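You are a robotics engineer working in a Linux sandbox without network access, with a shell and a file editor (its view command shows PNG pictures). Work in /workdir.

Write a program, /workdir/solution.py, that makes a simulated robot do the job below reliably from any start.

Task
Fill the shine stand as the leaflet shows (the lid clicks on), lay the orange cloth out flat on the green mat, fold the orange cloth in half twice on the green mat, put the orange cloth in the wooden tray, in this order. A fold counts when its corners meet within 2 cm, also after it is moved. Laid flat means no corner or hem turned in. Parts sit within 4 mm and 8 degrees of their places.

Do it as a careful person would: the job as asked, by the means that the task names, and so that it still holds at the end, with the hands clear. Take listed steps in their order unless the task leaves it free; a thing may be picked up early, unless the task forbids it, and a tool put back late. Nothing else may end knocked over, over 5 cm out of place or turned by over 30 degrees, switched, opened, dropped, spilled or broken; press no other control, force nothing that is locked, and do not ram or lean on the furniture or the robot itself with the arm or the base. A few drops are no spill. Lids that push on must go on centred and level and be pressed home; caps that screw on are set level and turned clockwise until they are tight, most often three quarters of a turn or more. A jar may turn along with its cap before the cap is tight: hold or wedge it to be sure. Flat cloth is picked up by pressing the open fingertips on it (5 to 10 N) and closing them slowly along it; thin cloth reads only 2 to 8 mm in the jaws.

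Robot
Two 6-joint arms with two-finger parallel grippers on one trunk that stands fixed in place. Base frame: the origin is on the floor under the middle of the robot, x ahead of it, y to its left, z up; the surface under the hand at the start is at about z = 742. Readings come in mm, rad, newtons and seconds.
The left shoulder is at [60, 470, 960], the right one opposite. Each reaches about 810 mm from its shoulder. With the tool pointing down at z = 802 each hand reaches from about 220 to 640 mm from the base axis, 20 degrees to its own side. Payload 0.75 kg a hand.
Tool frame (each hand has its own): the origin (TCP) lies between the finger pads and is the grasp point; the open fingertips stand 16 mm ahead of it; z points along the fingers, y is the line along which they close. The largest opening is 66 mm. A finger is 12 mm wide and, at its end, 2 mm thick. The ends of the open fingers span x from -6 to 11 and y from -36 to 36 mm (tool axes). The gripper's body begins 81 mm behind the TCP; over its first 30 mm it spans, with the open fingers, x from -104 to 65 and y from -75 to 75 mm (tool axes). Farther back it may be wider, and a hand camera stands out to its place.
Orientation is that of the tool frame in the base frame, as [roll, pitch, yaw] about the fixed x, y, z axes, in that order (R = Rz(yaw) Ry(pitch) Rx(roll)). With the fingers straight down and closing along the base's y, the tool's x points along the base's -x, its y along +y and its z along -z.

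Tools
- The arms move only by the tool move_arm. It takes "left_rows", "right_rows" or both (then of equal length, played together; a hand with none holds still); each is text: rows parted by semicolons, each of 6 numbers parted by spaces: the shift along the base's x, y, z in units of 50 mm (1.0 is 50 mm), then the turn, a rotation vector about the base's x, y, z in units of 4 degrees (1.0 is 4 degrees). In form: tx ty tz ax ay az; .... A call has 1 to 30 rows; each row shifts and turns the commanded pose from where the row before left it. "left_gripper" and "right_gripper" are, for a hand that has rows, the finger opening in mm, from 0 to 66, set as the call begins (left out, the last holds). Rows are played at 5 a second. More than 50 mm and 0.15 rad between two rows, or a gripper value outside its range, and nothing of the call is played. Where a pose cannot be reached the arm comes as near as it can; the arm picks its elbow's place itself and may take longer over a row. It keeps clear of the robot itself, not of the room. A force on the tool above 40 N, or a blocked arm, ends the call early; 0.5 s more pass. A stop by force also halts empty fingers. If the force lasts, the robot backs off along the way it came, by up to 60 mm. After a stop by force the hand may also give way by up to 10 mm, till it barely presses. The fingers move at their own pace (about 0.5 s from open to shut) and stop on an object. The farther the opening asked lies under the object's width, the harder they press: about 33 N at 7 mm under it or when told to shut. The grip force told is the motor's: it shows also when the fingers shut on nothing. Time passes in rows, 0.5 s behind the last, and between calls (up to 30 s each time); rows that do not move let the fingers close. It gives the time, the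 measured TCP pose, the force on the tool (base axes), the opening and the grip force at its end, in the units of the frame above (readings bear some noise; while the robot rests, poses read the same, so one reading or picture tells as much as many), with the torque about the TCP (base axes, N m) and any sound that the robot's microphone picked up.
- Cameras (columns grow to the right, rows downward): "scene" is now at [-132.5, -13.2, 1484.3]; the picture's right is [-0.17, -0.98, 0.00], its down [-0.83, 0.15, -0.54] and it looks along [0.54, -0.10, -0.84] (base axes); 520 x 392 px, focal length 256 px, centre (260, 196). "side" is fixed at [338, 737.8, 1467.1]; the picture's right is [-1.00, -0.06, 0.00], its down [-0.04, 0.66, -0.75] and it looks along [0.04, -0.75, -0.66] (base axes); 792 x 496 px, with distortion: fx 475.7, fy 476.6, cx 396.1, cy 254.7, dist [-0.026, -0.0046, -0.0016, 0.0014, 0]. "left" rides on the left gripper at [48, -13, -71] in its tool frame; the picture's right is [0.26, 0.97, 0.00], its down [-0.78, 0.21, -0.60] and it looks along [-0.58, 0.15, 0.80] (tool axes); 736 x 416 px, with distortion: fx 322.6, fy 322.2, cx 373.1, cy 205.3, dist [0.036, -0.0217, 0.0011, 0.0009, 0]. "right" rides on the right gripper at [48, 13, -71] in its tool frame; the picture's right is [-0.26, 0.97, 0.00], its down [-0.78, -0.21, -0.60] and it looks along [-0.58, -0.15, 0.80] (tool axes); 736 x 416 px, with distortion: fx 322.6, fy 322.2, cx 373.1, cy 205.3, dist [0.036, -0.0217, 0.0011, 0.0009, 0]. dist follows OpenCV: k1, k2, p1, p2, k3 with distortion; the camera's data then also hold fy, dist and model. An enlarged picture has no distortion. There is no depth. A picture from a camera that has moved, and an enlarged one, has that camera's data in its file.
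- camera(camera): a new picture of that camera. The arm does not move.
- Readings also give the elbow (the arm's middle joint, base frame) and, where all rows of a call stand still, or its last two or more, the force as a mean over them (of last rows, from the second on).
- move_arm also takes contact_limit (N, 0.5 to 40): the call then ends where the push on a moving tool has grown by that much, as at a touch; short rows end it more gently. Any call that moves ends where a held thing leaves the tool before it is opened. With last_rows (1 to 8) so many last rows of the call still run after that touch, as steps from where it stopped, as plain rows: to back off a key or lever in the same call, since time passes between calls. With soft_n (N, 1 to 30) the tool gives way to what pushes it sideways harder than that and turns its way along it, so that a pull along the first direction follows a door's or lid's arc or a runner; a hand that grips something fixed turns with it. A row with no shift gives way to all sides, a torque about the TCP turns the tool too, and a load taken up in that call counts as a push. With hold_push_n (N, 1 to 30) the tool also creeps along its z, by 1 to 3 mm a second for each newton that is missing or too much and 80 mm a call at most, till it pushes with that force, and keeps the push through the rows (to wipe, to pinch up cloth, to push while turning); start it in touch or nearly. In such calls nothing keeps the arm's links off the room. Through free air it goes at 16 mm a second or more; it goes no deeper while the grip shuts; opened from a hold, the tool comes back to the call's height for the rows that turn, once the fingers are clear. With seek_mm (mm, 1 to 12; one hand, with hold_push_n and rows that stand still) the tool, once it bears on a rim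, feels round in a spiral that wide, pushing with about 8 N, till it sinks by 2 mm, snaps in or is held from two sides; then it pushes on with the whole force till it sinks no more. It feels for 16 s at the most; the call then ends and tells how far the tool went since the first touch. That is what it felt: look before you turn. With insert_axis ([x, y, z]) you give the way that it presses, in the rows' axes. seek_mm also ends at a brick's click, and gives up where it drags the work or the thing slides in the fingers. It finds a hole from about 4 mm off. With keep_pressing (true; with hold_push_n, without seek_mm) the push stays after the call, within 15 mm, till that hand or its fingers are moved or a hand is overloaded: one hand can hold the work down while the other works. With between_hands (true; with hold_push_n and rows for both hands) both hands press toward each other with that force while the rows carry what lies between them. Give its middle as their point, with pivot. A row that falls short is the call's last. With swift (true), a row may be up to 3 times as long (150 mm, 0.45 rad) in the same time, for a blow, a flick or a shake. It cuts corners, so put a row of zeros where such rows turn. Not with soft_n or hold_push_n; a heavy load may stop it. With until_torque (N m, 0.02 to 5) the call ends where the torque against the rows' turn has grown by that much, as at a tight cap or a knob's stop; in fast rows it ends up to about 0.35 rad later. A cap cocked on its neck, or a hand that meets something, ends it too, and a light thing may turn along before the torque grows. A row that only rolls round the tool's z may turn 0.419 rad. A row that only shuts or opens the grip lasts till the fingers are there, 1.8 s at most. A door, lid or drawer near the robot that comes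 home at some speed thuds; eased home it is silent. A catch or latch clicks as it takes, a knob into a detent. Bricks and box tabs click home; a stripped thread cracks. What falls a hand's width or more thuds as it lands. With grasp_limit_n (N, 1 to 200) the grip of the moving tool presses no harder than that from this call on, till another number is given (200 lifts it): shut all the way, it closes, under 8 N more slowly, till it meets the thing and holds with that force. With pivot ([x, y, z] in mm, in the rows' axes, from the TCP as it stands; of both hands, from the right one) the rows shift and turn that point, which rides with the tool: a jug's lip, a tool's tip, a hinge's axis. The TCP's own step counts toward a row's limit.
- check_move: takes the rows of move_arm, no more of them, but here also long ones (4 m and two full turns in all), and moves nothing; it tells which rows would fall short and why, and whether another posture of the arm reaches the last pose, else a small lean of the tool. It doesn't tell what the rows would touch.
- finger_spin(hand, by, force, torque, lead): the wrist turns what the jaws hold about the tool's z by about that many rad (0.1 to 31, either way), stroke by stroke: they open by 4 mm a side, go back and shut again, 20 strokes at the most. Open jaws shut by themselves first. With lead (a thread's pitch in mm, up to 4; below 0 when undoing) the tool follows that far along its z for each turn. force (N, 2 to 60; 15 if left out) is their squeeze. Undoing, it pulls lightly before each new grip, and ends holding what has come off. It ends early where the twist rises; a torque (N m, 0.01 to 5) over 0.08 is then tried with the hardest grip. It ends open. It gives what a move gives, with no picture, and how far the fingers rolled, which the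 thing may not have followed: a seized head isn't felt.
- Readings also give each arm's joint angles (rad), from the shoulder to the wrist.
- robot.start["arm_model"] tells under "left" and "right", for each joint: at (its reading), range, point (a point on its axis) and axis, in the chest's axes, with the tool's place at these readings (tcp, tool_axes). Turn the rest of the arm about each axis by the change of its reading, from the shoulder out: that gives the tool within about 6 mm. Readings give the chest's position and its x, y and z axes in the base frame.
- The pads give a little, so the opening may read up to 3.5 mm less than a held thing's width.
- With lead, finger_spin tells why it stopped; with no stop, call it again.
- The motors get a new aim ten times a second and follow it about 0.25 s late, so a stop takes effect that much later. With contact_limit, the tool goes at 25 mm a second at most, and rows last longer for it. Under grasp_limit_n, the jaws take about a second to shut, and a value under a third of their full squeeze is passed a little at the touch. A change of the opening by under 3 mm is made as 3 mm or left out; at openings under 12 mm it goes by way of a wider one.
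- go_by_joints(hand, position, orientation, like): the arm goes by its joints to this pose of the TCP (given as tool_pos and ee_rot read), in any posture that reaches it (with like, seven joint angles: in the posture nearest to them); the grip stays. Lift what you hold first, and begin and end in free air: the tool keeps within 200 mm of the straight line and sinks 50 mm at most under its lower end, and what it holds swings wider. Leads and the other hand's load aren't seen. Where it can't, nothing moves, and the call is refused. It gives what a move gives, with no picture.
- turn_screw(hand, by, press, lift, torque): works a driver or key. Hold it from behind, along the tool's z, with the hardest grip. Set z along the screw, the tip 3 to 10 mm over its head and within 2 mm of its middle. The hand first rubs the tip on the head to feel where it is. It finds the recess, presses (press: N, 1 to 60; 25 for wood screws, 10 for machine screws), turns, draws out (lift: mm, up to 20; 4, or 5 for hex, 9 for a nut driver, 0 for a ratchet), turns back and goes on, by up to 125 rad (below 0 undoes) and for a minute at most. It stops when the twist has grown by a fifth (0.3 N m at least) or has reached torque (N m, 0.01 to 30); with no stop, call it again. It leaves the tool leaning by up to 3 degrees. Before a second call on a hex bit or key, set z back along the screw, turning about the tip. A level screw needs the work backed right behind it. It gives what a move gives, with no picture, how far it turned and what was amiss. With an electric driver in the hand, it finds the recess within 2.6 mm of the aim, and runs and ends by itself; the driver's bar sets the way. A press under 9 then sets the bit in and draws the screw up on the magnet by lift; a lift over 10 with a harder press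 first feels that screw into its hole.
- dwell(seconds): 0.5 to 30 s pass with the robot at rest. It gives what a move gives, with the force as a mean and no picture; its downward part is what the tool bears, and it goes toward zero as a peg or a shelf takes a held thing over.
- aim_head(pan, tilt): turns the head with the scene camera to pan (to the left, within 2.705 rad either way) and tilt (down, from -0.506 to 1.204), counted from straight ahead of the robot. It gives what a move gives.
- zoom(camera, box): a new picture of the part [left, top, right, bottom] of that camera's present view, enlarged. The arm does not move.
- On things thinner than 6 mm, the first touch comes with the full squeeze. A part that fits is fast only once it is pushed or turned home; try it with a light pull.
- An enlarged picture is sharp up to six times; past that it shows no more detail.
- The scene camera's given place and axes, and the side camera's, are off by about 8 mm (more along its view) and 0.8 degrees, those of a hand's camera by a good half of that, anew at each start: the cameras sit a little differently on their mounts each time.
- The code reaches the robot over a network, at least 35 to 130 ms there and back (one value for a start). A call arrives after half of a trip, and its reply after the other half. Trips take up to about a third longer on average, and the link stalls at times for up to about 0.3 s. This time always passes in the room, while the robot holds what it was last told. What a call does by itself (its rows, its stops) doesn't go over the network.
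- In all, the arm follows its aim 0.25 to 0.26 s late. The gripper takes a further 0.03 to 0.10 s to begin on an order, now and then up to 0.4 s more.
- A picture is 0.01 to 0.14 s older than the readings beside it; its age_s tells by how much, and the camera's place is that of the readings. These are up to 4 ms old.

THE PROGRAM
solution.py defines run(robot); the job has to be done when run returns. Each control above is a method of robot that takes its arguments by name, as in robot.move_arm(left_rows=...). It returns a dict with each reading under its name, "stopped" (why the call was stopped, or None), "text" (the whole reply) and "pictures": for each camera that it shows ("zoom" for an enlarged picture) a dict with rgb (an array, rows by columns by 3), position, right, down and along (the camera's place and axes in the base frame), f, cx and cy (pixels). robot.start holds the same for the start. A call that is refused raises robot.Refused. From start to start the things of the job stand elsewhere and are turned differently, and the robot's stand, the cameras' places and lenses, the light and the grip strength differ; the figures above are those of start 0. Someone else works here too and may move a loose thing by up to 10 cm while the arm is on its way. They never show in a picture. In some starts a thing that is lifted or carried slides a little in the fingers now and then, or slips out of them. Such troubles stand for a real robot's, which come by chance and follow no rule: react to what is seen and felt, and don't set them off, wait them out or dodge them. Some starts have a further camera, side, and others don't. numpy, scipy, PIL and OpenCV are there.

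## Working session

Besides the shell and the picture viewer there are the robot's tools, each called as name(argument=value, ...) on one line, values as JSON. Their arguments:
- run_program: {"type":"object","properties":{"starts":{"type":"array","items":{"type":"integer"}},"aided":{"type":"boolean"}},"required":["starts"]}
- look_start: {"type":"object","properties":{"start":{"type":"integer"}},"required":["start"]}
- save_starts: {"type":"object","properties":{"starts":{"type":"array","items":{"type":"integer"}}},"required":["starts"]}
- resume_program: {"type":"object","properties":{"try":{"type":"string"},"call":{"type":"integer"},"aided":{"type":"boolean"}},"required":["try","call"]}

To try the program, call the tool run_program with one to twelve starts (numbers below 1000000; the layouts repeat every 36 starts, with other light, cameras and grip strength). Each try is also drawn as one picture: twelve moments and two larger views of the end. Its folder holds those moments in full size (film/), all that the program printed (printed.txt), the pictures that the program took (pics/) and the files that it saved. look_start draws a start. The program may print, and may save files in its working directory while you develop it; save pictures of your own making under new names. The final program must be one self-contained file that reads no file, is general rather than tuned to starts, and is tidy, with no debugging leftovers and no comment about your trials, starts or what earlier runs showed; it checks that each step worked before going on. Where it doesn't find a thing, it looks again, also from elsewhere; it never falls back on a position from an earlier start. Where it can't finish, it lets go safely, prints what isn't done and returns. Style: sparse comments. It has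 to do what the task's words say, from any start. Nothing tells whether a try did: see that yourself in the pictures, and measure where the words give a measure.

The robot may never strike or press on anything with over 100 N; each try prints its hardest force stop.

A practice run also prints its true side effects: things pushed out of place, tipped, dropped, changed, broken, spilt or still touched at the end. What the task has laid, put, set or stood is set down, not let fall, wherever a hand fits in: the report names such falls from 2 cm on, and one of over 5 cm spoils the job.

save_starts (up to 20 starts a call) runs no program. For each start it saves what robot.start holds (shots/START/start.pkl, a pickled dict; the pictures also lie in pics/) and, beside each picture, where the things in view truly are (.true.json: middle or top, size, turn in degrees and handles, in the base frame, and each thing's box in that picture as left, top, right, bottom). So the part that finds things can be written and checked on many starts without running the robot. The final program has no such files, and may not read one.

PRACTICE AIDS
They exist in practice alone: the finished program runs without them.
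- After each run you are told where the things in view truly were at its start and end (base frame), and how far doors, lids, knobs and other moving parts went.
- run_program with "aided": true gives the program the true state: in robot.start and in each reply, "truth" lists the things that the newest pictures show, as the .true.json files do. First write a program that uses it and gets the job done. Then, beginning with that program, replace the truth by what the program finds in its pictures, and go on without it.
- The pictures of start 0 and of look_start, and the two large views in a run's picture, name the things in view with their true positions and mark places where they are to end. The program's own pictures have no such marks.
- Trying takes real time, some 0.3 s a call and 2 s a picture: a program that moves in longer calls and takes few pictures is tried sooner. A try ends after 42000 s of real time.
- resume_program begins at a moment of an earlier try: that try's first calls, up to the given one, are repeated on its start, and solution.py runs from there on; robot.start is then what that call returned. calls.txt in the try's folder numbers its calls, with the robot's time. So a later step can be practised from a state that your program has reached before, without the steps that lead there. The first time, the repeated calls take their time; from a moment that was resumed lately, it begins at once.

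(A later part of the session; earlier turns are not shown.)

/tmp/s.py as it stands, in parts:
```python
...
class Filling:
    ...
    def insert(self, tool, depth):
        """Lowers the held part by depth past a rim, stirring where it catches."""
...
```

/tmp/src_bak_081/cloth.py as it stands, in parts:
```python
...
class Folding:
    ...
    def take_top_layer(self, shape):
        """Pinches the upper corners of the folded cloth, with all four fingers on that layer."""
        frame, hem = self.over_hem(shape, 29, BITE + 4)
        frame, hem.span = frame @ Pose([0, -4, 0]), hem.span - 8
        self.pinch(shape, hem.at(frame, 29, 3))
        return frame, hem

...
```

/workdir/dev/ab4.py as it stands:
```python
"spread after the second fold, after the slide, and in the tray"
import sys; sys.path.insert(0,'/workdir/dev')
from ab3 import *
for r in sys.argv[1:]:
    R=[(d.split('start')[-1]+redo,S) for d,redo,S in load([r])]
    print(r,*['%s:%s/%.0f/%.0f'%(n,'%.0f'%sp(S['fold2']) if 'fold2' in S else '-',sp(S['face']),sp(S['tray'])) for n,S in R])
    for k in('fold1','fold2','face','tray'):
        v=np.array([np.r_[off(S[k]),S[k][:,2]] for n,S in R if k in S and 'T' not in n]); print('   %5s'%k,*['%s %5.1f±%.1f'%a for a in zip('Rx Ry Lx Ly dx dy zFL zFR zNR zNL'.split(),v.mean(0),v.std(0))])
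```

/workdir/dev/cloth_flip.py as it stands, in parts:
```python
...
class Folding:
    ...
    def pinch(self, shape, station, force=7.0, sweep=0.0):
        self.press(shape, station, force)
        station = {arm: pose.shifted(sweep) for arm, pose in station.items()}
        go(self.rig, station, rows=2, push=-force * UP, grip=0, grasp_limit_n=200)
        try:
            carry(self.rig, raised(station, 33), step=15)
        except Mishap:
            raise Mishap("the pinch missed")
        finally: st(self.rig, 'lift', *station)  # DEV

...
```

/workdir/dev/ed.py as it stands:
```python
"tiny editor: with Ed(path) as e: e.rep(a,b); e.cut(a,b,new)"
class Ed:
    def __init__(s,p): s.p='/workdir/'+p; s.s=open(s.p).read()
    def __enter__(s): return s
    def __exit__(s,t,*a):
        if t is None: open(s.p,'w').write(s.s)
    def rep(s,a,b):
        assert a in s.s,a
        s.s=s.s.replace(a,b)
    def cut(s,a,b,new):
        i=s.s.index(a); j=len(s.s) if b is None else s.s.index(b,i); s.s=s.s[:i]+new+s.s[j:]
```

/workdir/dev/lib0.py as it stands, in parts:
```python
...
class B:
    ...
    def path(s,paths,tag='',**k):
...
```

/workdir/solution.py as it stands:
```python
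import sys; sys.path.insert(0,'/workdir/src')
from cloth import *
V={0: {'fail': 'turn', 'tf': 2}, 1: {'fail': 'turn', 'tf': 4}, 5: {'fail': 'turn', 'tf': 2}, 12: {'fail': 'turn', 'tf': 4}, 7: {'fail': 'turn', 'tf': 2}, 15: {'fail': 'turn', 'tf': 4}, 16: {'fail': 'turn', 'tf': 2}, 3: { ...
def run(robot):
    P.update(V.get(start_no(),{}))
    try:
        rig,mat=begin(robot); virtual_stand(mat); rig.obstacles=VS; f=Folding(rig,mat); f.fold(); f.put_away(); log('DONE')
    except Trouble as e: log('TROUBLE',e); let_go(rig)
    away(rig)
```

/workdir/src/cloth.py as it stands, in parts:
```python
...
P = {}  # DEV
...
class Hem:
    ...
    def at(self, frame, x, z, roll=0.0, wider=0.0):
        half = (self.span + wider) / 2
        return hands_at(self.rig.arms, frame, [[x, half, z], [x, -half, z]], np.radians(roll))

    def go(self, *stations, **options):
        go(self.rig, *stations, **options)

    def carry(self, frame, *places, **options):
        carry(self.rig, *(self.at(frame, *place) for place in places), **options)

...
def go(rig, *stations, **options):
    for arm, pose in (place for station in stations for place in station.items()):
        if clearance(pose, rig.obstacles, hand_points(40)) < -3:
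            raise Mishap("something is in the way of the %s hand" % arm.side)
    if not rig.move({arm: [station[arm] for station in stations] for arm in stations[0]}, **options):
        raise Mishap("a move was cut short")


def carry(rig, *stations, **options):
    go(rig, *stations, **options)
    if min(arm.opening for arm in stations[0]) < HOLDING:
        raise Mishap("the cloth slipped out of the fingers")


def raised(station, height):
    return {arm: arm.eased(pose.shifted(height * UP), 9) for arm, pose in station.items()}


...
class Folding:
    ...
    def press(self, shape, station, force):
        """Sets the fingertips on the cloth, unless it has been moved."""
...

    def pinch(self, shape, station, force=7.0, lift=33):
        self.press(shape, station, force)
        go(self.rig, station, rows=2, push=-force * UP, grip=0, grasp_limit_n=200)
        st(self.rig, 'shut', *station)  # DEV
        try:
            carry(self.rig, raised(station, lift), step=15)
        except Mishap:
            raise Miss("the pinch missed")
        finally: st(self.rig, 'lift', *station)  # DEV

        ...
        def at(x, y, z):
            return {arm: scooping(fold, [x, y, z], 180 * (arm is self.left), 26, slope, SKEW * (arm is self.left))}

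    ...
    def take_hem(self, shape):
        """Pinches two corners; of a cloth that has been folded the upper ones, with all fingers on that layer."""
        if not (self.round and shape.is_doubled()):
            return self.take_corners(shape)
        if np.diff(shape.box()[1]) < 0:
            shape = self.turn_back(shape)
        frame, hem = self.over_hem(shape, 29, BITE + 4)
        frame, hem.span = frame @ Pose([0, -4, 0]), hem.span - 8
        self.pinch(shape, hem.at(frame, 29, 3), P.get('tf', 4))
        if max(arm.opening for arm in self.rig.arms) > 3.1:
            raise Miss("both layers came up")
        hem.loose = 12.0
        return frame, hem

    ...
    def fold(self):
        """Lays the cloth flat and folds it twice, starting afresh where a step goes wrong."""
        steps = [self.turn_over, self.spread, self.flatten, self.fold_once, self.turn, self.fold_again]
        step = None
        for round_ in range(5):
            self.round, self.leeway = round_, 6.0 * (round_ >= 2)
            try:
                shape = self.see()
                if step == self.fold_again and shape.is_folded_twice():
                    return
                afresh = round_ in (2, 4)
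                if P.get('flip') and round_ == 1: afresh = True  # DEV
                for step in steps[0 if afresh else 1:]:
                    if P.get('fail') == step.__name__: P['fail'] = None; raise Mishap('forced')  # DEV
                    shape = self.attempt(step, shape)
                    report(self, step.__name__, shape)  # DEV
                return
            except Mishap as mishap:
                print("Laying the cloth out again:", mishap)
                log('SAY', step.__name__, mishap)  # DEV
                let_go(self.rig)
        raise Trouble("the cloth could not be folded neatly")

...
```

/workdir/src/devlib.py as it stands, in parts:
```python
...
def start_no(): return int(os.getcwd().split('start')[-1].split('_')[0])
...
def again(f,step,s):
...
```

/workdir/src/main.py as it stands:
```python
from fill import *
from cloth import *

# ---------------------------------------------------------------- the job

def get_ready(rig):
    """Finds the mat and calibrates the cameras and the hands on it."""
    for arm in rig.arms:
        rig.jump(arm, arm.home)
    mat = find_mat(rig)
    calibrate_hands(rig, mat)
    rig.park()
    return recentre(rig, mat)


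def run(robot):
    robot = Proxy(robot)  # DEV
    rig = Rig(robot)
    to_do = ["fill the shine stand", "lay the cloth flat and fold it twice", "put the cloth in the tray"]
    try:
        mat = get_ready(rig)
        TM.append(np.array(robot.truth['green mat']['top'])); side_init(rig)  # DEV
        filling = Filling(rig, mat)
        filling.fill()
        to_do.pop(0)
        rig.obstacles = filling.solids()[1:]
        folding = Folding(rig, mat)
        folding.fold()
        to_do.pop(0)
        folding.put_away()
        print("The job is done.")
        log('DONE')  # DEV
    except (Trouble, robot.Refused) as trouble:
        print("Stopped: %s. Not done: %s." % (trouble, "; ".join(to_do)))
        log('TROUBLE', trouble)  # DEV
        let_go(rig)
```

run_program(starts=[0,1,5,12,7,15,16,3,8,13,14,9], aided=true)

```text
start 0: the program ran to its end; ended at 447 s after 275 calls; force stops 0; side effects: none; picture: runs/087_start0/film.png
truly, at the start (base frame, mm): small wax tin middle [300.0, 303.0, 754.0], turned -103.0 degrees; white lotion bottle middle [324.0, 372.0, 775.0], turned -62.0 degrees; red shine brush middle [318.0, 179.0, 755.0], turned 57.0 degrees; dauber middle [405.0, 330.0, 797.0], turned -90.0 degrees; blue tin lid middle [480.0, 353.0, 745.0], turned -23.0 degrees; orange cloth middle [514.0, -100.0, 753.0], its own corners [[633.0, -42.0, 745.0], [636.0, -200.0, 743.0], [414.0, -211.0, 743.0], [396.0, 55.0, 743.0]], 52% lying open; green mat top [495.0, -100.0, 742.0], turned -90.0 degrees; wooden tray top [465.0, -450.0, 745.0], turned -90.0 degrees; steel shank middle [355.0, 450.0, 762.0], turned 0.0 degrees
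truly, at the end (base frame, mm): small wax tin middle [300.0, 303.0, 754.0], turned -103.0 degrees; white lotion bottle middle [324.0, 372.0, 775.0], turned -62.0 degrees; red shine brush middle [318.0, 179.0, 755.0], turned 57.0 degrees; dauber middle [405.0, 330.0, 797.0], turned -90.0 degrees; blue tin lid middle [480.0, 353.0, 745.0], turned -23.0 degrees; orange cloth middle [457.0, -445.0, 751.0], its own corners [[539.0, -379.0, 759.0], [547.0, -380.0, 746.0], [539.0, -373.0, 746.0], [524.0, -366.0, 758.0]], 25% lying open; wooden tray top [465.0, -450.0, 745.0], turned -90.0 degrees; steel shank middle [355.0, 450.0, 762.0], turned 0.0 degrees; cork filler middle [460.0, 450.0, 762.0], turned 0.0 degrees; wooden tray middle [465.0, -450.0, 753.0], turned -90.0 degrees
Laying the cloth out again: forced
Laying the cloth out again: the cloth does not lie flat

start 1: the program ran to its end; ended at 348 s after 226 calls; force stops 0; side effects: none; picture: runs/087_start1/film.png
truly, at the start (base frame, mm): small wax tin middle [241.0, 160.0, 754.0], turned 138.0 degrees; white lotion bottle middle [260.0, 334.0, 775.0], turned 57.0 degrees; red shine brush middle [347.0, 161.0, 756.0], turned 128.0 degrees; dauber middle [355.0, 330.0, 797.0], turned -90.0 degrees; blue tin lid middle [252.0, 263.0, 745.0], turned 96.0 degrees; orange cloth middle [457.0, -59.0, 753.0], its own corners [[545.0, 43.0, 744.0], [607.0, -102.0, 743.0], [417.0, -199.0, 743.0], [280.0, 29.0, 743.0]], 52% lying open; green mat top [445.0, -100.0, 742.0], turned -90.0 degrees; wooden tray top [415.0, -450.0, 745.0], turned -90.0 degrees; cork filler middle [410.0, 450.0, 762.0], turned 0.0 degrees; steel shank middle [305.0, 450.0, 762.0], turned 0.0 degrees;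 dark heel lift middle [410.0, 541.0, 763.0], turned -90.0 degrees; steel toe plate middle [516.0, 538.0, 761.0], turned -90.0 degrees; pale heel lift middle [305.0, 541.0, 763.0], turned -90.0 degrees; pale heel lift middle [410.0, 636.0, 763.0], turned -90.0 degrees; ribbed top piece middle [515.0, 636.0, 763.0], turned -90.0 degrees; dark heel lift middle [305.0, 636.0, 763.0], turned -90.0 degrees
truly, at the end (base frame, mm): small wax tin middle [241.0, 160.0, 754.0], turned 138.0 degrees; white lotion bottle middle [260.0, 334.0, 775.0], turned 57.0 degrees; red shine brush middle [347.0, 161.0, 756.0], turned 128.0 degrees; dauber middle [355.0, 330.0, 797.0], turned -90.0 degrees; blue tin lid middle [252.0, 263.0, 745.0], turned 96.0 degrees; orange cloth middle [412.0, -443.0, 750.0], its own corners [[501.0, -369.0, 752.0], [495.0, -374.0, 746.0], [499.0, -374.0, 747.0], [493.0, -377.0, 750.0]], 25% lying open; green mat top [445.0, -100.0, 742.0], turned -90.0 degrees; wooden tray top [415.0, -450.0, 745.0], turned -90.0 degrees; steel shank middle [305.0, 450.0, 762.0], turned 0.0 degrees; pale heel lift middle [305.0, 541.0, 763.0], turned -90.0 degrees; cork filler middle [410.0, 450.0, 762.0], turned 0.0 degrees; dark heel lift middle [410.0, 541.0, 763.0], turned -90.0 degrees; wooden tray middle [415.0, -450.0, 753.0], turned -90.0 degrees; dark heel lift middle [305.0, 636.0, 763.0], turned -90.0 degrees; pale heel lift middle [410.0, 636.0, 763.0], turned -90.0 degrees; steel toe plate middle [516.0, 538.0, 761.0], turned -90.0 degrees
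Laying the cloth out again: forced

start 5: the program ran to its end; ended at 349 s after 224 calls; force stops 0; side effects: none; picture: runs/087_start5/film.png
truly, at the start (base frame, mm): small wax tin middle [346.0, 110.0, 754.0], turned 154.0 degrees; white lotion bottle middle [350.0, 237.0, 775.0], turned -147.0 degrees; red shine brush middle [446.0, 107.0, 756.0], turned 115.0 degrees; dauber middle [455.0, 280.0, 797.0], turned -90.0 degrees; blue tin lid middle [590.0, 302.0, 745.0], turned -35.0 degrees; orange cloth middle [527.0, -128.0, 753.0], its own corners [[588.0, -11.0, 744.0], [685.0, -136.0, 743.0], [512.0, -275.0, 743.0], [336.0, -83.0, 743.0]], 51% lying open; green mat top [545.0, -150.0, 742.0], turned -90.0 degrees; wooden tray top [515.0, -500.0, 745.0], turned -90.0 degrees; steel shank middle [405.0, 400.0, 762.0], turned 0.0 degrees; cork filler middle [510.0, 400.0, 762.0], turned 0.0 degrees; pale heel lift middle [405.0, 491.0, 763.0], turned -90.0 degrees
truly, at the end (base frame, mm): small wax tin middle [346.0, 110.0, 754.0], turned 154.0 degrees; white lotion bottle middle [350.0, 237.0, 775.0], turned -147.0 degrees; red shine brush middle [446.0, 107.0, 756.0], turned 115.0 degrees; dauber middle [455.0, 280.0, 797.0], turned -90.0 degrees; blue tin lid middle [590.0, 302.0, 745.0], turned -35.0 degrees; orange cloth middle [509.0, -494.0, 750.0], its own corners [[598.0, -423.0, 750.0], [586.0, -421.0, 746.0], [591.0, -423.0, 747.0], [593.0, -435.0, 750.0]], 25% lying open; green mat top [545.0, -150.0, 742.0], turned -90.0 degrees; wooden tray top [515.0, -500.0, 745.0], turned -90.0 degrees; pale heel lift middle [405.0, 491.0, 763.0], turned -90.0 degrees; steel shank middle [405.0, 400.0, 762.0], turned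 0.0 degrees; dark heel lift middle [405.0, 586.0, 763.0], turned -90.0 degrees; dark heel lift middle [510.0, 491.0, 763.0], turned -90.0 degrees; cork filler middle [510.0, 400.0, 762.0], turned 0.0 degrees; pale heel lift middle [510.0, 586.0, 763.0], turned -90.0 degrees; wooden tray middle [515.0, -500.0, 753.0], turned -90.0 degrees; steel toe plate middle [616.0, 488.0, 761.0], turned -90.0 degrees
Laying the cloth out again: forced

start 12: the program ran to its end; ended at 384 s after 231 calls; force stops 0; side effects: none; picture: runs/087_start12/film.png
truly, at the start (base frame, mm): small wax tin middle [349.0, 92.0, 754.0], turned -71.0 degrees; white lotion bottle middle [372.0, 274.0, 775.0], turned 178.0 degrees; red shine brush middle [445.0, 120.0, 755.0], turned -109.0 degrees; dauber middle [455.0, 230.0, 797.0], turned -90.0 degrees; blue tin lid middle [451.0, 293.0, 745.0], turned 69.0 degrees; orange cloth middle [505.0, -187.0, 753.0], its own corners [[593.0, -87.0, 744.0], [657.0, -232.0, 743.0], [455.0, -328.0, 743.0], [330.0, -96.0, 743.0]], 52% lying open; green mat top [545.0, -200.0, 742.0], turned -90.0 degrees; wooden tray top [515.0, -550.0, 745.0], turned -90.0 degrees; wooden tray middle [515.0, -550.0, 753.0], turned -90.0 degrees; steel shank middle [405.0, 350.0, 762.0], turned 0.0 degrees
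truly, at the end (base frame, mm): small wax tin middle [349.0, 92.0, 754.0], turned -71.0 degrees; white lotion bottle middle [372.0, 274.0, 775.0], turned 178.0 degrees; red shine brush middle [445.0, 120.0, 755.0], turned -109.0 degrees; dauber middle [455.0, 230.0, 797.0], turned -90.0 degrees; blue tin lid middle [451.0, 293.0, 745.0], turned 69.0 degrees; orange cloth middle [510.0, -179.0, 744.0], its own corners [[331.0, -59.0, 743.0], [356.0, -349.0, 743.0], [709.0, -290.0, 749.0], [628.0, -13.0, 757.0]], 96% lying open; green mat top [545.0, -200.0, 742.0], turned -90.0 degrees; wooden tray top [515.0, -550.0, 745.0], turned -90.0 degrees
Laying the cloth out again: forced
Trying again: both layers came up
Laying the cloth out again: the cloth does not lie flat
Laying the cloth out again: the cloth does not lie flat
Laying the cloth out again: the cloth does not lie flat
Trying again: no two corners of the cloth are in sight
Trying again: no two corners of the cloth are in sight
Trying again: no two corners of the cloth are in sight
Laying the cloth out again: no two corners of the cloth are in sight

start 7: the program ran to its end; ended at 276 s after 164 calls; force stops 0; side effects: none; picture: runs/087_start7/film.png
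truly, at the start (base frame, mm): small wax tin middle [250.0, 124.0, 754.0], turned -81.0 degrees; white lotion bottle middle [274.0, 306.0, 775.0], turned 52.0 degrees; red shine brush middle [348.0, 125.0, 755.0], turned 99.0 degrees; dauber middle [355.0, 280.0, 797.0], turned -90.0 degrees; blue tin lid middle [246.0, 223.0, 745.0], turned 100.0 degrees; orange cloth middle [448.0, -109.0, 753.0], its own corners [[516.0, 4.0, 744.0], [603.0, -128.0, 743.0], [424.0, -259.0, 743.0], [261.0, -54.0, 743.0]], 51% lying open; green mat top [445.0, -150.0, 742.0], turned -90.0 degrees; wooden tray top [415.0, -500.0, 745.0], turned -90.0 degrees; cork filler middle [410.0, 400.0, 762.0], turned 0.0 degrees; steel shank middle [305.0, 400.0, 762.0], turned 0.0 degrees; dark heel lift middle [410.0, 491.0, 763.0], turned -90.0 degrees; pale heel lift middle [305.0, 491.0, 763.0], turned -90.0 degrees; steel toe plate middle [516.0, 488.0, 761.0], turned -90.0 degrees; pale heel lift middle [410.0, 586.0, 763.0], turned -90.0 degrees; dark heel lift middle [305.0, 586.0, 763.0], turned -90.0 degrees
truly, at the end (base frame, mm): small wax tin middle [250.0, 124.0, 754.0], turned -81.0 degrees; white lotion bottle middle [274.0, 306.0, 775.0], turned 52.0 degrees; red shine brush middle [348.0, 125.0, 755.0], turned 99.0 degrees; dauber middle [355.0, 280.0, 797.0], turned -90.0 degrees; blue tin lid middle [246.0, 223.0, 745.0], turned 100.0 degrees; orange cloth middle [333.0, -171.0, 751.0], its own corners [[444.0, -160.0, 745.0], [289.0, -316.0, 751.0], [363.0, -291.0, 745.0], [297.0, -5.0, 743.0]], 44% lying open; green mat top [445.0, -150.0, 742.0], turned -90.0 degrees; wooden tray top [415.0, -500.0, 745.0], turned -90.0 degrees
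Laying the cloth out again: forced
Trying again: both layers came up
Trying again: both layers came up
Laying the cloth out again: the cloth does not lie flat
Laying the cloth out again: the cloth does not lie flat
Trying again: no two corners of the cloth are in sight
Trying again: no two corners of the cloth are in sight
Trying again: no two corners of the cloth are in sight
Laying the cloth out again: no two corners of the cloth are in sight
Trying again: no two corners of the cloth are in sight
Trying again: no two corners of the cloth are in sight
Trying again: no two corners of the cloth are in sight
Laying the cloth out again: no two corners of the cloth are in sight

start 15: the program ran to its end; ended at 355 s after 205 calls; force stops 0; side effects: none; picture: runs/087_start15/film.png
truly, at the start (base frame, mm): small wax tin middle [305.0, 127.0, 754.0], turned -74.0 degrees; white lotion bottle middle [270.0, 372.0, 775.0], turned -58.0 degrees; red shine brush middle [381.0, 187.0, 755.0], turned 92.0 degrees; dauber middle [405.0, 280.0, 797.0], turned -90.0 degrees; blue tin lid middle [257.0, 281.0, 745.0], turned 35.0 degrees; orange cloth middle [462.0, -176.0, 753.0], its own corners [[552.0, -78.0, 743.0], [613.0, -224.0, 743.0], [409.0, -318.0, 743.0], [289.0, -78.0, 743.0]], 53% lying open; green mat top [495.0, -150.0, 742.0], turned -90.0 degrees; wooden tray top [465.0, -500.0, 745.0], turned -90.0 degrees; steel shank middle [355.0, 400.0, 762.0], turned 0.0 degrees; cork filler middle [460.0, 400.0, 762.0], turned 0.0 degrees; pale heel lift middle [355.0, 491.0, 763.0], turned -90.0 degrees; dark heel lift middle [460.0, 491.0, 763.0], turned -90.0 degrees; steel toe plate middle [566.0, 488.0, 761.0], turned -90.0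 degrees
truly, at the end (base frame, mm): small wax tin middle [305.0, 127.0, 754.0], turned -74.0 degrees; white lotion bottle middle [270.0, 372.0, 775.0], turned -58.0 degrees; red shine brush middle [381.0, 187.0, 755.0], turned 92.0 degrees; dauber middle [405.0, 280.0, 797.0], turned -90.0 degrees; blue tin lid middle [257.0, 281.0, 745.0], turned 35.0 degrees; orange cloth middle [368.0, -172.0, 750.0], its own corners [[496.0, -191.0, 743.0], [325.0, -262.0, 744.0], [353.0, -286.0, 743.0], [310.0, -10.0, 749.0]], 46% lying open; green mat top [495.0, -150.0, 742.0], turned -90.0 degrees; wooden tray top [465.0, -500.0, 745.0], turned -90.0 degrees
Laying the cloth out again: forced
Trying again: both layers came up
Trying again: both layers came up
Trying again: both layers came up
Laying the cloth out again: the cloth does not lie flat
Trying again: the pinch missed
Laying the cloth out again: the cloth does not lie flat
Laying the cloth out again: the cloth does not lie flat
Trying again: no two corners of the cloth are in sight
Trying again: no two corners of the cloth are in sight
Trying again: no two corners of the cloth are in sight
Laying the cloth out again: no two corners of the cloth are in sight

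start 16: the program ran to its end; ended at 366 s after 203 calls; force stops 0; side effects: none; picture: runs/087_start16/film.png
truly, at the start (base frame, mm): small wax tin middle [370.0, 123.0, 754.0], turned -35.0 degrees; white lotion bottle middle [333.0, 210.0, 775.0], turned 98.0 degrees; red shine brush middle [458.0, 164.0, 755.0], turned -83.0 degrees; dauber middle [455.0, 280.0, 797.0], turned -90.0 degrees; blue tin lid middle [340.0, 331.0, 745.0], turned -174.0 degrees; orange cloth middle [585.0, -178.0, 753.0], its own corners [[694.0, -101.0, 744.0], [722.0, -257.0, 743.0], [508.0, -303.0, 743.0], [433.0, -51.0, 743.0]], 52% lying open; green mat top [545.0, -150.0, 742.0], turned -90.0 degrees; wooden tray top [515.0, -500.0, 745.0], turned -90.0 degrees; steel shank middle [405.0, 400.0, 762.0], turned 0.0 degrees; cork filler middle [510.0, 400.0, 762.0], turned 0.0 degrees
truly, at the end (base frame, mm): small wax tin middle [370.0, 123.0, 754.0], turned -35.0 degrees; white lotion bottle middle [333.0, 210.0, 775.0], turned 98.0 degrees; red shine brush middle [458.0, 164.0, 755.0], turned -83.0 degrees; dauber middle [455.0, 280.0, 797.0], turned -90.0 degrees; blue tin lid middle [340.0, 331.0, 745.0], turned -174.0 degrees; orange cloth middle [528.0, -114.0, 754.0], its own corners [[462.0, -109.0, 743.0], [496.0, -186.0, 750.0], [500.0, -221.0, 743.0], [496.0, 45.0, 744.0]], 34% lying open; green mat top [545.0, -150.0, 742.0], turned -90.0 degrees; wooden tray top [515.0, -500.0, 745.0], turned -90.0 degrees
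Laying the cloth out again: forced
Trying again: both layers came up
Trying again: both layers came up
Laying the cloth out again: the cloth does not lie flat
Trying again: the pinch missed
Trying again: both layers came up
Trying again: both layers came up
Laying the cloth out again: something is in the way of the left hand
Laying the cloth out again: something is in the way of the left hand
Laying the cloth out again: something is in the way of the left hand

start 3: the program ran to its end; ended at 347 s after 215 calls; force stops 0; side effects: none; picture: runs/087_start3/film.png
truly, at the start (base frame, mm): small wax tin middle [305.0, 183.0, 754.0], turned 148.0 degrees; white lotion bottle middle [502.0, 366.0, 775.0], turned 154.0 degrees; red shine brush middle [406.0, 233.0, 755.0], turned -81.0 degrees; dauber middle [405.0, 330.0, 797.0], turned -90.0 degrees; blue tin lid middle [332.0, 305.0, 745.0], turned -2.0 degrees; orange cloth middle [461.0, -102.0, 753.0], its own corners [[550.0, -2.0, 744.0], [613.0, -147.0, 743.0], [410.0, -242.0, 743.0], [287.0, -8.0, 743.0]], 52% lying open; green mat top [495.0, -100.0, 742.0], turned -90.0 degrees; wooden tray top [465.0, -450.0, 745.0], turned -90.0 degrees; steel shank middle [355.0, 450.0, 762.0], turned 0.0 degrees; cork filler middle [460.0, 450.0, 762.0], turned 0.0 degrees; pale heel lift middle [355.0, 541.0, 763.0], turned -90.0 degrees; dark heel lift middle [460.0, 541.0, 763.0], turned -90.0 degrees
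truly, at the end (base frame, mm): small wax tin middle [305.0, 183.0, 754.0], turned 148.0 degrees; white lotion bottle middle [502.0, 366.0, 775.0], turned 154.0 degrees; red shine brush middle [406.0, 233.0, 755.0], turned -81.0 degrees; blue tin lid middle [332.0, 305.0, 745.0], turned -2.0 degrees; orange cloth middle [458.0, -445.0, 750.0], its own corners [[549.0, -376.0, 753.0], [545.0, -381.0, 746.0], [549.0, -382.0, 747.0], [541.0, -381.0, 751.0]], 26% lying open; green mat top [495.0, -100.0, 742.0], turned -90.0 degrees; wooden tray top [465.0, -450.0, 745.0], turned -90.0 degrees; steel shank middle [355.0, 450.0, 762.0], turned 0.0 degrees; cork filler middle [460.0, 450.0, 762.0], turned 0.0 degrees; wooden tray middle [465.0, -450.0, 753.0], turned -90.0 degrees
Laying the cloth out again: forced

start 8: the program ran to its end; ended at 373 s after 226 calls; force stops 0; side effects: none; picture: runs/087_start8/film.png
truly, at the start (base frame, mm): small wax tin middle [295.0, 96.0, 754.0], turned 152.0 degrees; white lotion bottle middle [288.0, 283.0, 775.0], turned -95.0 degrees; red shine brush middle [386.0, 135.0, 755.0], turned 112.0 degrees; dauber middle [405.0, 230.0, 797.0], turned -90.0 degrees; blue tin lid middle [295.0, 210.0, 745.0], turned -87.0 degrees; orange cloth middle [543.0, -167.0, 753.0], its own corners [[643.0, -81.0, 744.0], [688.0, -232.0, 743.0], [471.0, -297.0, 743.0], [381.0, -54.0, 743.0]], 52% lying open; green mat top [495.0, -200.0, 742.0], turned -90.0 degrees; wooden tray top [465.0, -550.0, 745.0], turned -90.0 degrees; steel shank middle [355.0, 350.0, 762.0], turned 0.0 degrees; cork filler middle [460.0, 350.0, 762.0], turned 0.0 degrees; pale heel lift middle [355.0, 441.0, 763.0], turned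 -90.0 degrees
truly, at the end (base frame, mm): small wax tin middle [295.0, 96.0, 754.0], turned 152.0 degrees; white lotion bottle middle [288.0, 283.0, 775.0], turned -95.0 degrees; red shine brush middle [386.0, 135.0, 755.0], turned 112.0 degrees; dauber middle [405.0, 230.0, 797.0], turned -90.0 degrees; blue tin lid middle [295.0, 210.0, 745.0], turned -87.0 degrees; orange cloth middle [456.0, -544.0, 752.0], its own corners [[532.0, -461.0, 754.0], [527.0, -468.0, 746.0], [513.0, -471.0, 748.0], [534.0, -482.0, 754.0]], 24% lying open; green mat top [495.0, -200.0, 742.0], turned -90.0 degrees; wooden tray top [465.0, -550.0, 745.0], turned -90.0 degrees; pale heel lift middle [355.0, 441.0, 763.0], turned -90.0 degrees; steel shank middle [355.0, 350.0, 762.0], turned 0.0 degrees; dark heel lift middle [460.0, 441.0, 763.0], turned -90.0 degrees; cork filler middle [460.0, 350.0, 762.0], turned 0.0 degrees; wooden tray middle [465.0, -550.0, 753.0], turned -90.0 degrees; steel toe plate middle [566.0, 438.0, 761.0], turned -90.0 degrees
Laying the cloth out again: forced

start 13: the program ran to its end; ended at 243 s after 147 calls; force stops 0; side effects: none; picture: runs/087_start13/film.png
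truly, at the start (base frame, mm): small wax tin middle [331.0, 129.0, 754.0], turned -23.0 degrees; white lotion bottle middle [351.0, 288.0, 775.0], turned -96.0 degrees; red shine brush middle [439.0, 118.0, 755.0], turned 20.0 degrees; dauber middle [455.0, 280.0, 797.0], turned -90.0 degrees; blue tin lid middle [340.0, 217.0, 745.0], turned -145.0 degrees; orange cloth middle [578.0, -201.0, 753.0], its own corners [[678.0, -114.0, 744.0], [723.0, -265.0, 743.0], [512.0, -332.0, 743.0], [418.0, -89.0, 743.0]], 52% lying open; green mat top [545.0, -150.0, 742.0], turned -90.0 degrees; wooden tray top [515.0, -500.0, 745.0], turned -90.0 degrees; steel shank middle [405.0, 400.0, 762.0], turned 0.0 degrees; cork filler middle [510.0, 400.0, 762.0], turned 0.0 degrees; pale heel lift middle [405.0, 491.0, 763.0], turned -90.0 degrees
truly, at the end (base frame, mm): small wax tin middle [331.0, 129.0, 754.0], turned -23.0 degrees; white lotion bottle middle [351.0, 288.0, 775.0], turned -96.0 degrees; red shine brush middle [439.0, 118.0, 755.0], turned 20.0 degrees; dauber middle [455.0, 280.0, 797.0], turned -90.0 degrees; blue tin lid middle [340.0, 217.0, 745.0], turned -145.0 degrees; orange cloth middle [522.0, -93.0, 747.0], its own corners [[467.0, 63.0, 743.0], [467.0, -236.0, 743.0], [496.0, -246.0, 749.0], [511.0, 46.0, 745.0]], 43% lying open; green mat top [545.0, -150.0, 742.0], turned -90.0 degrees; wooden tray top [515.0, -500.0, 745.0], turned -90.0 degrees
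Laying the cloth out again: forced
Trying again: both layers came up
Trying again: both layers came up
Laying the cloth out again: the cloth does not lie flat
Trying again: no two corners of the cloth are in sight
Trying again: no two corners of the cloth are in sight
Trying again: no two corners of the cloth are in sight
Laying the cloth out again: no two corners of the cloth are in sight
Trying again: no two corners of the cloth are in sight
Trying again: no two corners of the cloth are in sight
Trying again: no two corners of the cloth are in sight
Laying the cloth out again: no two corners of the cloth are in sight
Trying again: no two corners of the cloth are in sight
Trying again: no two corners of the cloth are in sight
Trying again: no two corners of the cloth are in sight
Laying the cloth out again: no two corners of the cloth are in sight

start 14: the program ran to its end; ended at 570 s after 325 calls; force stops 0; side effects: none; picture: runs/087_start14/film.png
truly, at the start (base frame, mm): small wax tin middle [255.0, 252.0, 754.0], turned 127.0 degrees; white lotion bottle middle [319.0, 380.0, 775.0], turned 158.0 degrees; red shine brush middle [340.0, 201.0, 755.0], turned -108.0 degrees; dauber middle [355.0, 330.0, 797.0], turned -90.0 degrees; blue tin lid middle [245.0, 359.0, 745.0], turned -142.0 degrees; orange cloth middle [498.0, -142.0, 753.0], its own corners [[602.0, -55.0, 744.0], [644.0, -208.0, 743.0], [432.0, -278.0, 743.0], [331.0, -29.0, 743.0]], 53% lying open; green mat top [445.0, -100.0, 742.0], turned -90.0 degrees; wooden tray top [415.0, -450.0, 745.0], turned -90.0 degrees; cork filler middle [410.0, 450.0, 762.0], turned 0.0 degrees; steel shank middle [305.0, 450.0, 762.0], turned 0.0 degrees; dark heel lift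 middle [410.0, 541.0, 763.0], turned -90.0 degrees; pale heel lift middle [305.0, 541.0, 763.0], turned -90.0 degrees; steel toe plate middle [516.0, 538.0, 761.0], turned -90.0 degrees
truly, at the end (base frame, mm): small wax tin middle [255.0, 252.0, 754.0], turned 127.0 degrees; white lotion bottle middle [319.0, 380.0, 775.0], turned 158.0 degrees; red shine brush middle [340.0, 201.0, 755.0], turned -108.0 degrees; dauber middle [355.0, 330.0, 797.0], turned -90.0 degrees; blue tin lid middle [245.0, 359.0, 745.0], turned -142.0 degrees; orange cloth middle [445.0, -61.0, 749.0], its own corners [[475.0, 84.0, 756.0], [405.0, -181.0, 755.0], [405.0, -195.0, 743.0], [433.0, 75.0, 743.0]], 39% lying open; green mat top [445.0, -100.0, 742.0], turned -90.0 degrees; wooden tray top [415.0, -450.0, 745.0], turned -90.0 degrees; steel shank middle [305.0, 450.0, 762.0], turned 0.0 degrees; pale heel lift middle [305.0, 541.0, 763.0], turned -90.0 degrees; cork filler middle [410.0, 450.0, 762.0], turned 0.0 degrees; dark heel lift middle [410.0, 541.0, 763.0], turned -90.0 degrees; wooden tray middle [415.0, -450.0, 753.0], turned -90.0 degrees; pale heel lift middle [410.0, 636.0, 763.0], turned -90.0 degrees; steel toe plate middle [516.0, 538.0, 761.0], turned -90.0 degrees; ribbed top piece middle [515.0, 636.0, 763.0], turned -90.0 degrees
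Laying the cloth out again: forced
Trying again: both layers came up
Laying the cloth out again: the cloth does not lie flat
Laying the cloth out again: the corners of the first fold do not meet
Trying again: both layers came up
Trying again: the cloth was moved
Trying again: both layers came up
Laying the cloth out again: the cloth does not lie flat
Trying again: the pinch missed
Trying again: both layers came up
Trying again: both layers came up
Laying the cloth out again: the pinch missed

start 9: the program ran to its end; ended at 355 s after 226 calls; force stops 0; side effects: none; picture: runs/087_start9/film.png
truly, at the start (base frame, mm): small wax tin middle [344.0, 170.0, 754.0], turned -172.0 degrees; white lotion bottle middle [506.0, 380.0, 775.0], turned -176.0 degrees; red shine brush middle [409.0, 196.0, 755.0], turned -93.0 degrees; dauber middle [405.0, 330.0, 797.0], turned -90.0 degrees; blue tin lid middle [342.0, 270.0, 745.0], turned 82.0 degrees; orange cloth middle [488.0, -37.0, 753.0], its own corners [[560.0, 77.0, 744.0], [645.0, -59.0, 743.0], [465.0, -181.0, 743.0], [301.0, 25.0, 743.0]], 52% lying open; green mat top [495.0, -100.0, 742.0], turned -90.0 degrees; wooden tray top [465.0, -450.0, 745.0], turned -90.0 degrees; steel shank middle [355.0, 450.0, 762.0], turned 0.0 degrees; wooden tray middle [465.0, -450.0, 753.0], turned -90.0 degrees; cork filler middle [460.0, 450.0, 762.0], turned 0.0 degrees
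truly, at the end (base frame, mm): small wax tin middle [344.0, 170.0, 754.0], turned -172.0 degrees; white lotion bottle middle [506.0, 380.0, 775.0], turned -176.0 degrees; red shine brush middle [409.0, 196.0, 755.0], turned -93.0 degrees; orange cloth middle [461.0, -443.0, 751.0], its own corners [[551.0, -375.0, 752.0], [539.0, -378.0, 746.0], [544.0, -379.0, 746.0], [532.0, -386.0, 759.0]], 26% lying open; green mat top [495.0, -100.0, 742.0], turned -90.0 degrees; wooden tray top [465.0, -450.0, 745.0], turned -90.0 degrees; steel shank middle [355.0, 450.0, 762.0], turned 0.0 degrees; cork filler middle [460.0, 450.0, 762.0], turned 0.0 degrees; wooden tray middle [465.0, -450.0, 753.0], turned -90.0 degrees; steel toe plate middle [566.0, 538.0, 761.0], turned -90.0 degrees
Laying the cloth out again: forced
```

```bash
cd /workdir; python3 dev/ab3.py 087; python3 dev/ab4.py 087 | head -1; for s in 0 5 7 16 8 14 1 12 15 3 13 9; do f=runs/087_start$s/log.txt; echo $s $(grep -A4 forced $f | grep -m2 '^shut\|^lift' | awk '{print $9,$10,$17,$18}' | tr '\n' ';') $(grep -h 'SAY\|TROUBLE\|DONE' $f | grep -v forced | cut -c1-60 | uniq | tr '\n' '|'); done
```

```text
                         F1 Rx  Ry  Lx  Ly | tray Rx  Ry  Lx  Ly  dx  dy | z | end
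495,-100 087_start0     T   6  -3  -2   3  |       7   8  13  15   4  11  | 17  4  4 16  | 29
445,-100 087_start1         7   4  12   4  |       0  -4  -8   8   1   0  | 10  4  5  8  | 11
495,-100 087_start3         5   6   9   8  |      -1  -4  -5   8   3   2  | 11  4  5  9  | 10
545,-150 087_start5         7   5  10   6  |      -2  -5 -12   5  -7  -7  |  8  4  5  8  | 16
495,-200 087_start8         1  26   6   4  |      -3  14 -21  -2  -2 -13  | 12  4  6 12  | 24
495,-100 087_start9         8   5  24  17  |      -1  -5 -11  19  -2   0  | 10  4  4 17  | 23
087 0T:28/31/29 1:16/14/11 3:14/12/10 5:16/15/16 8:27/26/24 9:30/26/23
0 8 o2.7 4 o2.7;-3 o2.7 -4 o2.7; SAY flatten the cloth does not lie flat|DONE|
5 5 o3.2 5 o2.7;-3 o2.4 -3 o2.7; DONE|
7 7 o4.0 6 o2.9;-2 o4.0 -4 o2.7; SAY spread both layers came up|SAY flatten the cloth does not lie flat|SAY spread no two corners of the cloth are in sight|SAY turn_over no two corners of the cloth are in sight|TROUBLE the cloth could not be folded neatly|
16 6 o2.9 9 o3.6;-3 o2.9 -3 o3.6; SAY spread both layers came up|SAY flatten the cloth does not lie flat|SAY turn_over the pinch missed|SAY turn_over both layers came up|SAY spread something is in the way of the left hand|SAY turn_over something is in the way of the left hand|TROUBLE the cloth could not be folded neatly|
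8 5 o2.8 6 o2.8;-3 o2.8 -3 o2.8; DONE|
14 7 o2.9 4 o3.9;-4 o2.6 -3 o3.9; SAY spread both layers came up|SAY flatten the cloth does not lie flat|SAY fold_once the corners of the first fold do not meet|SAY spread both layers came up|SAY spread the cloth was moved|SAY spread both layers came up|SAY flatten the cloth does not lie flat|SAY spread the pinch missed|SAY spread both layers came up|SAY spread the pinch missed|TROUBLE the cloth could not be folded neatly|
1 8 o2.9 10 o2.9;-4 o2.5 -3 o2.9; DONE|
12 6 o2.9 11 o3.7;-2 o2.7 -3 o3.5; SAY spread both layers came up|SAY flatten the cloth does not lie flat|SAY turn_over no two corners of the cloth are in sight|TROUBLE the cloth could not be folded neatly|
15 7 o2.7 12 o6.1;-3 o2.7 -3 o5.0; SAY spread both layers came up|SAY flatten the cloth does not lie flat|SAY turn_over the pinch missed|SAY flatten the cloth does not lie flat|SAY turn_over no two corners of the cloth are in sight|TROUBLE the cloth could not be folded neatly|
3 6 o2.4 10 o2.7;-4 o2.4 -4 o2.4; DONE|
13 8 o3.8 7 o3.0;-4 o3.4 -3 o2.7; SAY spread both layers came up|SAY flatten the cloth does not lie flat|SAY spread no two corners of the cloth are in sight|SAY turn_over no two corners of the cloth are in sight|TROUBLE the cloth could not be folded neatly|
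9 7 o4.1 9 o3.2;-3 o2.4 -4 o2.9; DONE|
```

```bash
cd /workdir; PYTHONPATH=dev python3 - <<'EOF'
from ed import Ed
with Ed('src/cloth.py') as e:
    e.rep("self.pinch(shape, hem.at(frame, 29, 3), P.get('tf', 4))","self.pinch(shape, hem.at(frame, 29, 3))")
    e.rep("def pinch(self, shape, station, force=7.0, lift=33):\n        self.press(shape, station, force)\n        go(self.rig, station, rows=2, push=-force * UP, grip=0, grasp_limit_n=200)",
          "def pinch(self, shape, station):\n        self.press(shape, station, 7)\n        go(self.rig, station, rows=2, push=-7 * UP, grip=0, grasp_limit_n=200)")
    e.rep("carry(self.rig, raised(station, lift), step=15)","carry(self.rig, raised(station, 33), step=15)")
    e.rep('''                afresh = round_ in (2, 4)
                if P.get('flip') and round_ == 1: afresh = True  # DEV
                for step in steps[0 if afresh else 1:]:
''','''                # Turned over twice, the cloth has had each hem hanging free, and lies on the same face again.
                for step in [self.turn_over] * 2 * (round_ in (2, 4)) + steps:
''')
    e.rep("steps = [self.turn_over, self.spread, self.flatten","steps = [self.spread, self.flatten")
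    e.rep("        for round_ in range(5):\n","        for round_ in range(5):\n            if round_ < P.get('round', 0): continue  # DEV\n")
EOF
cat > dev/full.py <<'EOF'
import sys; sys.path.insert(0,'/workdir/src')
import main
V={}
def run(robot):
    main.P.update(V.get(main.start_no(),{})); main.run(robot)
EOF
sed "s/^V={}/V={216:dict(round=2),221:dict(round=2),224:dict(round=2)}/" dev/full.py > solution.py; cat solution.py; sed -n '/def fold(self)/,/neatly/p' src/cloth.py; cat dev/rep.py
```

```text
import sys; sys.path.insert(0,'/workdir/src')
import main
V={216:dict(round=2),221:dict(round=2),224:dict(round=2)}
def run(robot):
    main.P.update(V.get(main.start_no(),{})); main.run(robot)
    def fold(self):
        """Lays the cloth flat and folds it twice, starting afresh where a step goes wrong."""
        steps = [self.spread, self.flatten, self.fold_once, self.turn, self.fold_again]
        step = None
        for round_ in range(5):
            if round_ < P.get('round', 0): continue  # DEV
            self.round, self.leeway = round_, 6.0 * (round_ >= 2)
            try:
                shape = self.see()
                if step == self.fold_again and shape.is_folded_twice():
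                    return
                # Turned over twice, the cloth has had each hem hanging free, and lies on the same face again.
                for step in [self.turn_over] * 2 * (round_ in (2, 4)) + steps:
                    if P.get('fail') == step.__name__: P['fail'] = None; raise Mishap('forced')  # DEV
                    shape = self.attempt(step, shape)
                    report(self, step.__name__, shape)  # DEV
                return
            except Mishap as mishap:
                print("Laying the cloth out again:", mishap)
                log('SAY', step.__name__, mishap)  # DEV
                let_go(self.rig)
        raise Trouble("the cloth could not be folded neatly")
"compact report of a run: NL-FL (and NR-FR) by stage"
import glob,re,sys,numpy as np
J=lambda v:','.join(map(str,v))
for d in sorted(glob.glob('/workdir/runs/%s_*'%sys.argv[1]),key=lambda d:int(d.split('start')[-1])):
    out=[]
    for l in open(d+'/log.txt'):
        w=l.split(); m=re.search(r'\[\[.*?\]\]',l); c=m and np.array(eval(m.group(0)))
        if l.startswith('RESULT flat'): out.append('%s'%w[2])
        elif l.startswith('NOTE flat'): out.append('z%d e%d'%(c[:,2].max(),np.abs(c[:,:2]).max()))
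        elif l.startswith('RESULT f1'): out.append('F1 %s (%s|%s)'%(w[5],J(c[0]),J(c[1])))
        elif l.startswith(('NOTE turn','TR up')): out.append('%s %s'%(w[1],J((c[3]-c[0])[:2]))+(' S%s%s'%(w[-2],w[-1]) if w[1]=='up' else ''))
        elif l.startswith('TR drift'): out.append('drift %s %s'%(w[2],w[3]))
        elif l.startswith('TR held'): out.append('held %s %s %s'%(w[2],J((c[0]-c[1])[::2]),w[-1]))
        elif l.startswith('RESULT f2'): out.append('F2 %s (%s)'%(w[5],'|'.join(J(p[:2]) for p in c)))
        elif l.startswith(('TR r2','TR s2')): s2=c; out.append('jaw %s'%w[-1][:-1])
        elif l.startswith('RESULT stow'): out.append('END %s dy %s'%(w[5],J(((c-c[0])-(s2-s2[0]))[1:,1])))
        elif l.startswith(('TROUBLE','STOP','REFUSED','SAY','DONE')) or l.startswith('TEXT') and 'close' not in l and 'heard' not in l: out.append('!'+l.strip()[:70])
    st=[int(l.split()[-1]) for l in open(d+'/log.txt') if l.startswith('TEXT close')]; out.append('stand %d'%min(st+[99]))
    print(d.split('start')[-1]+':',*out,sep='  ')
```

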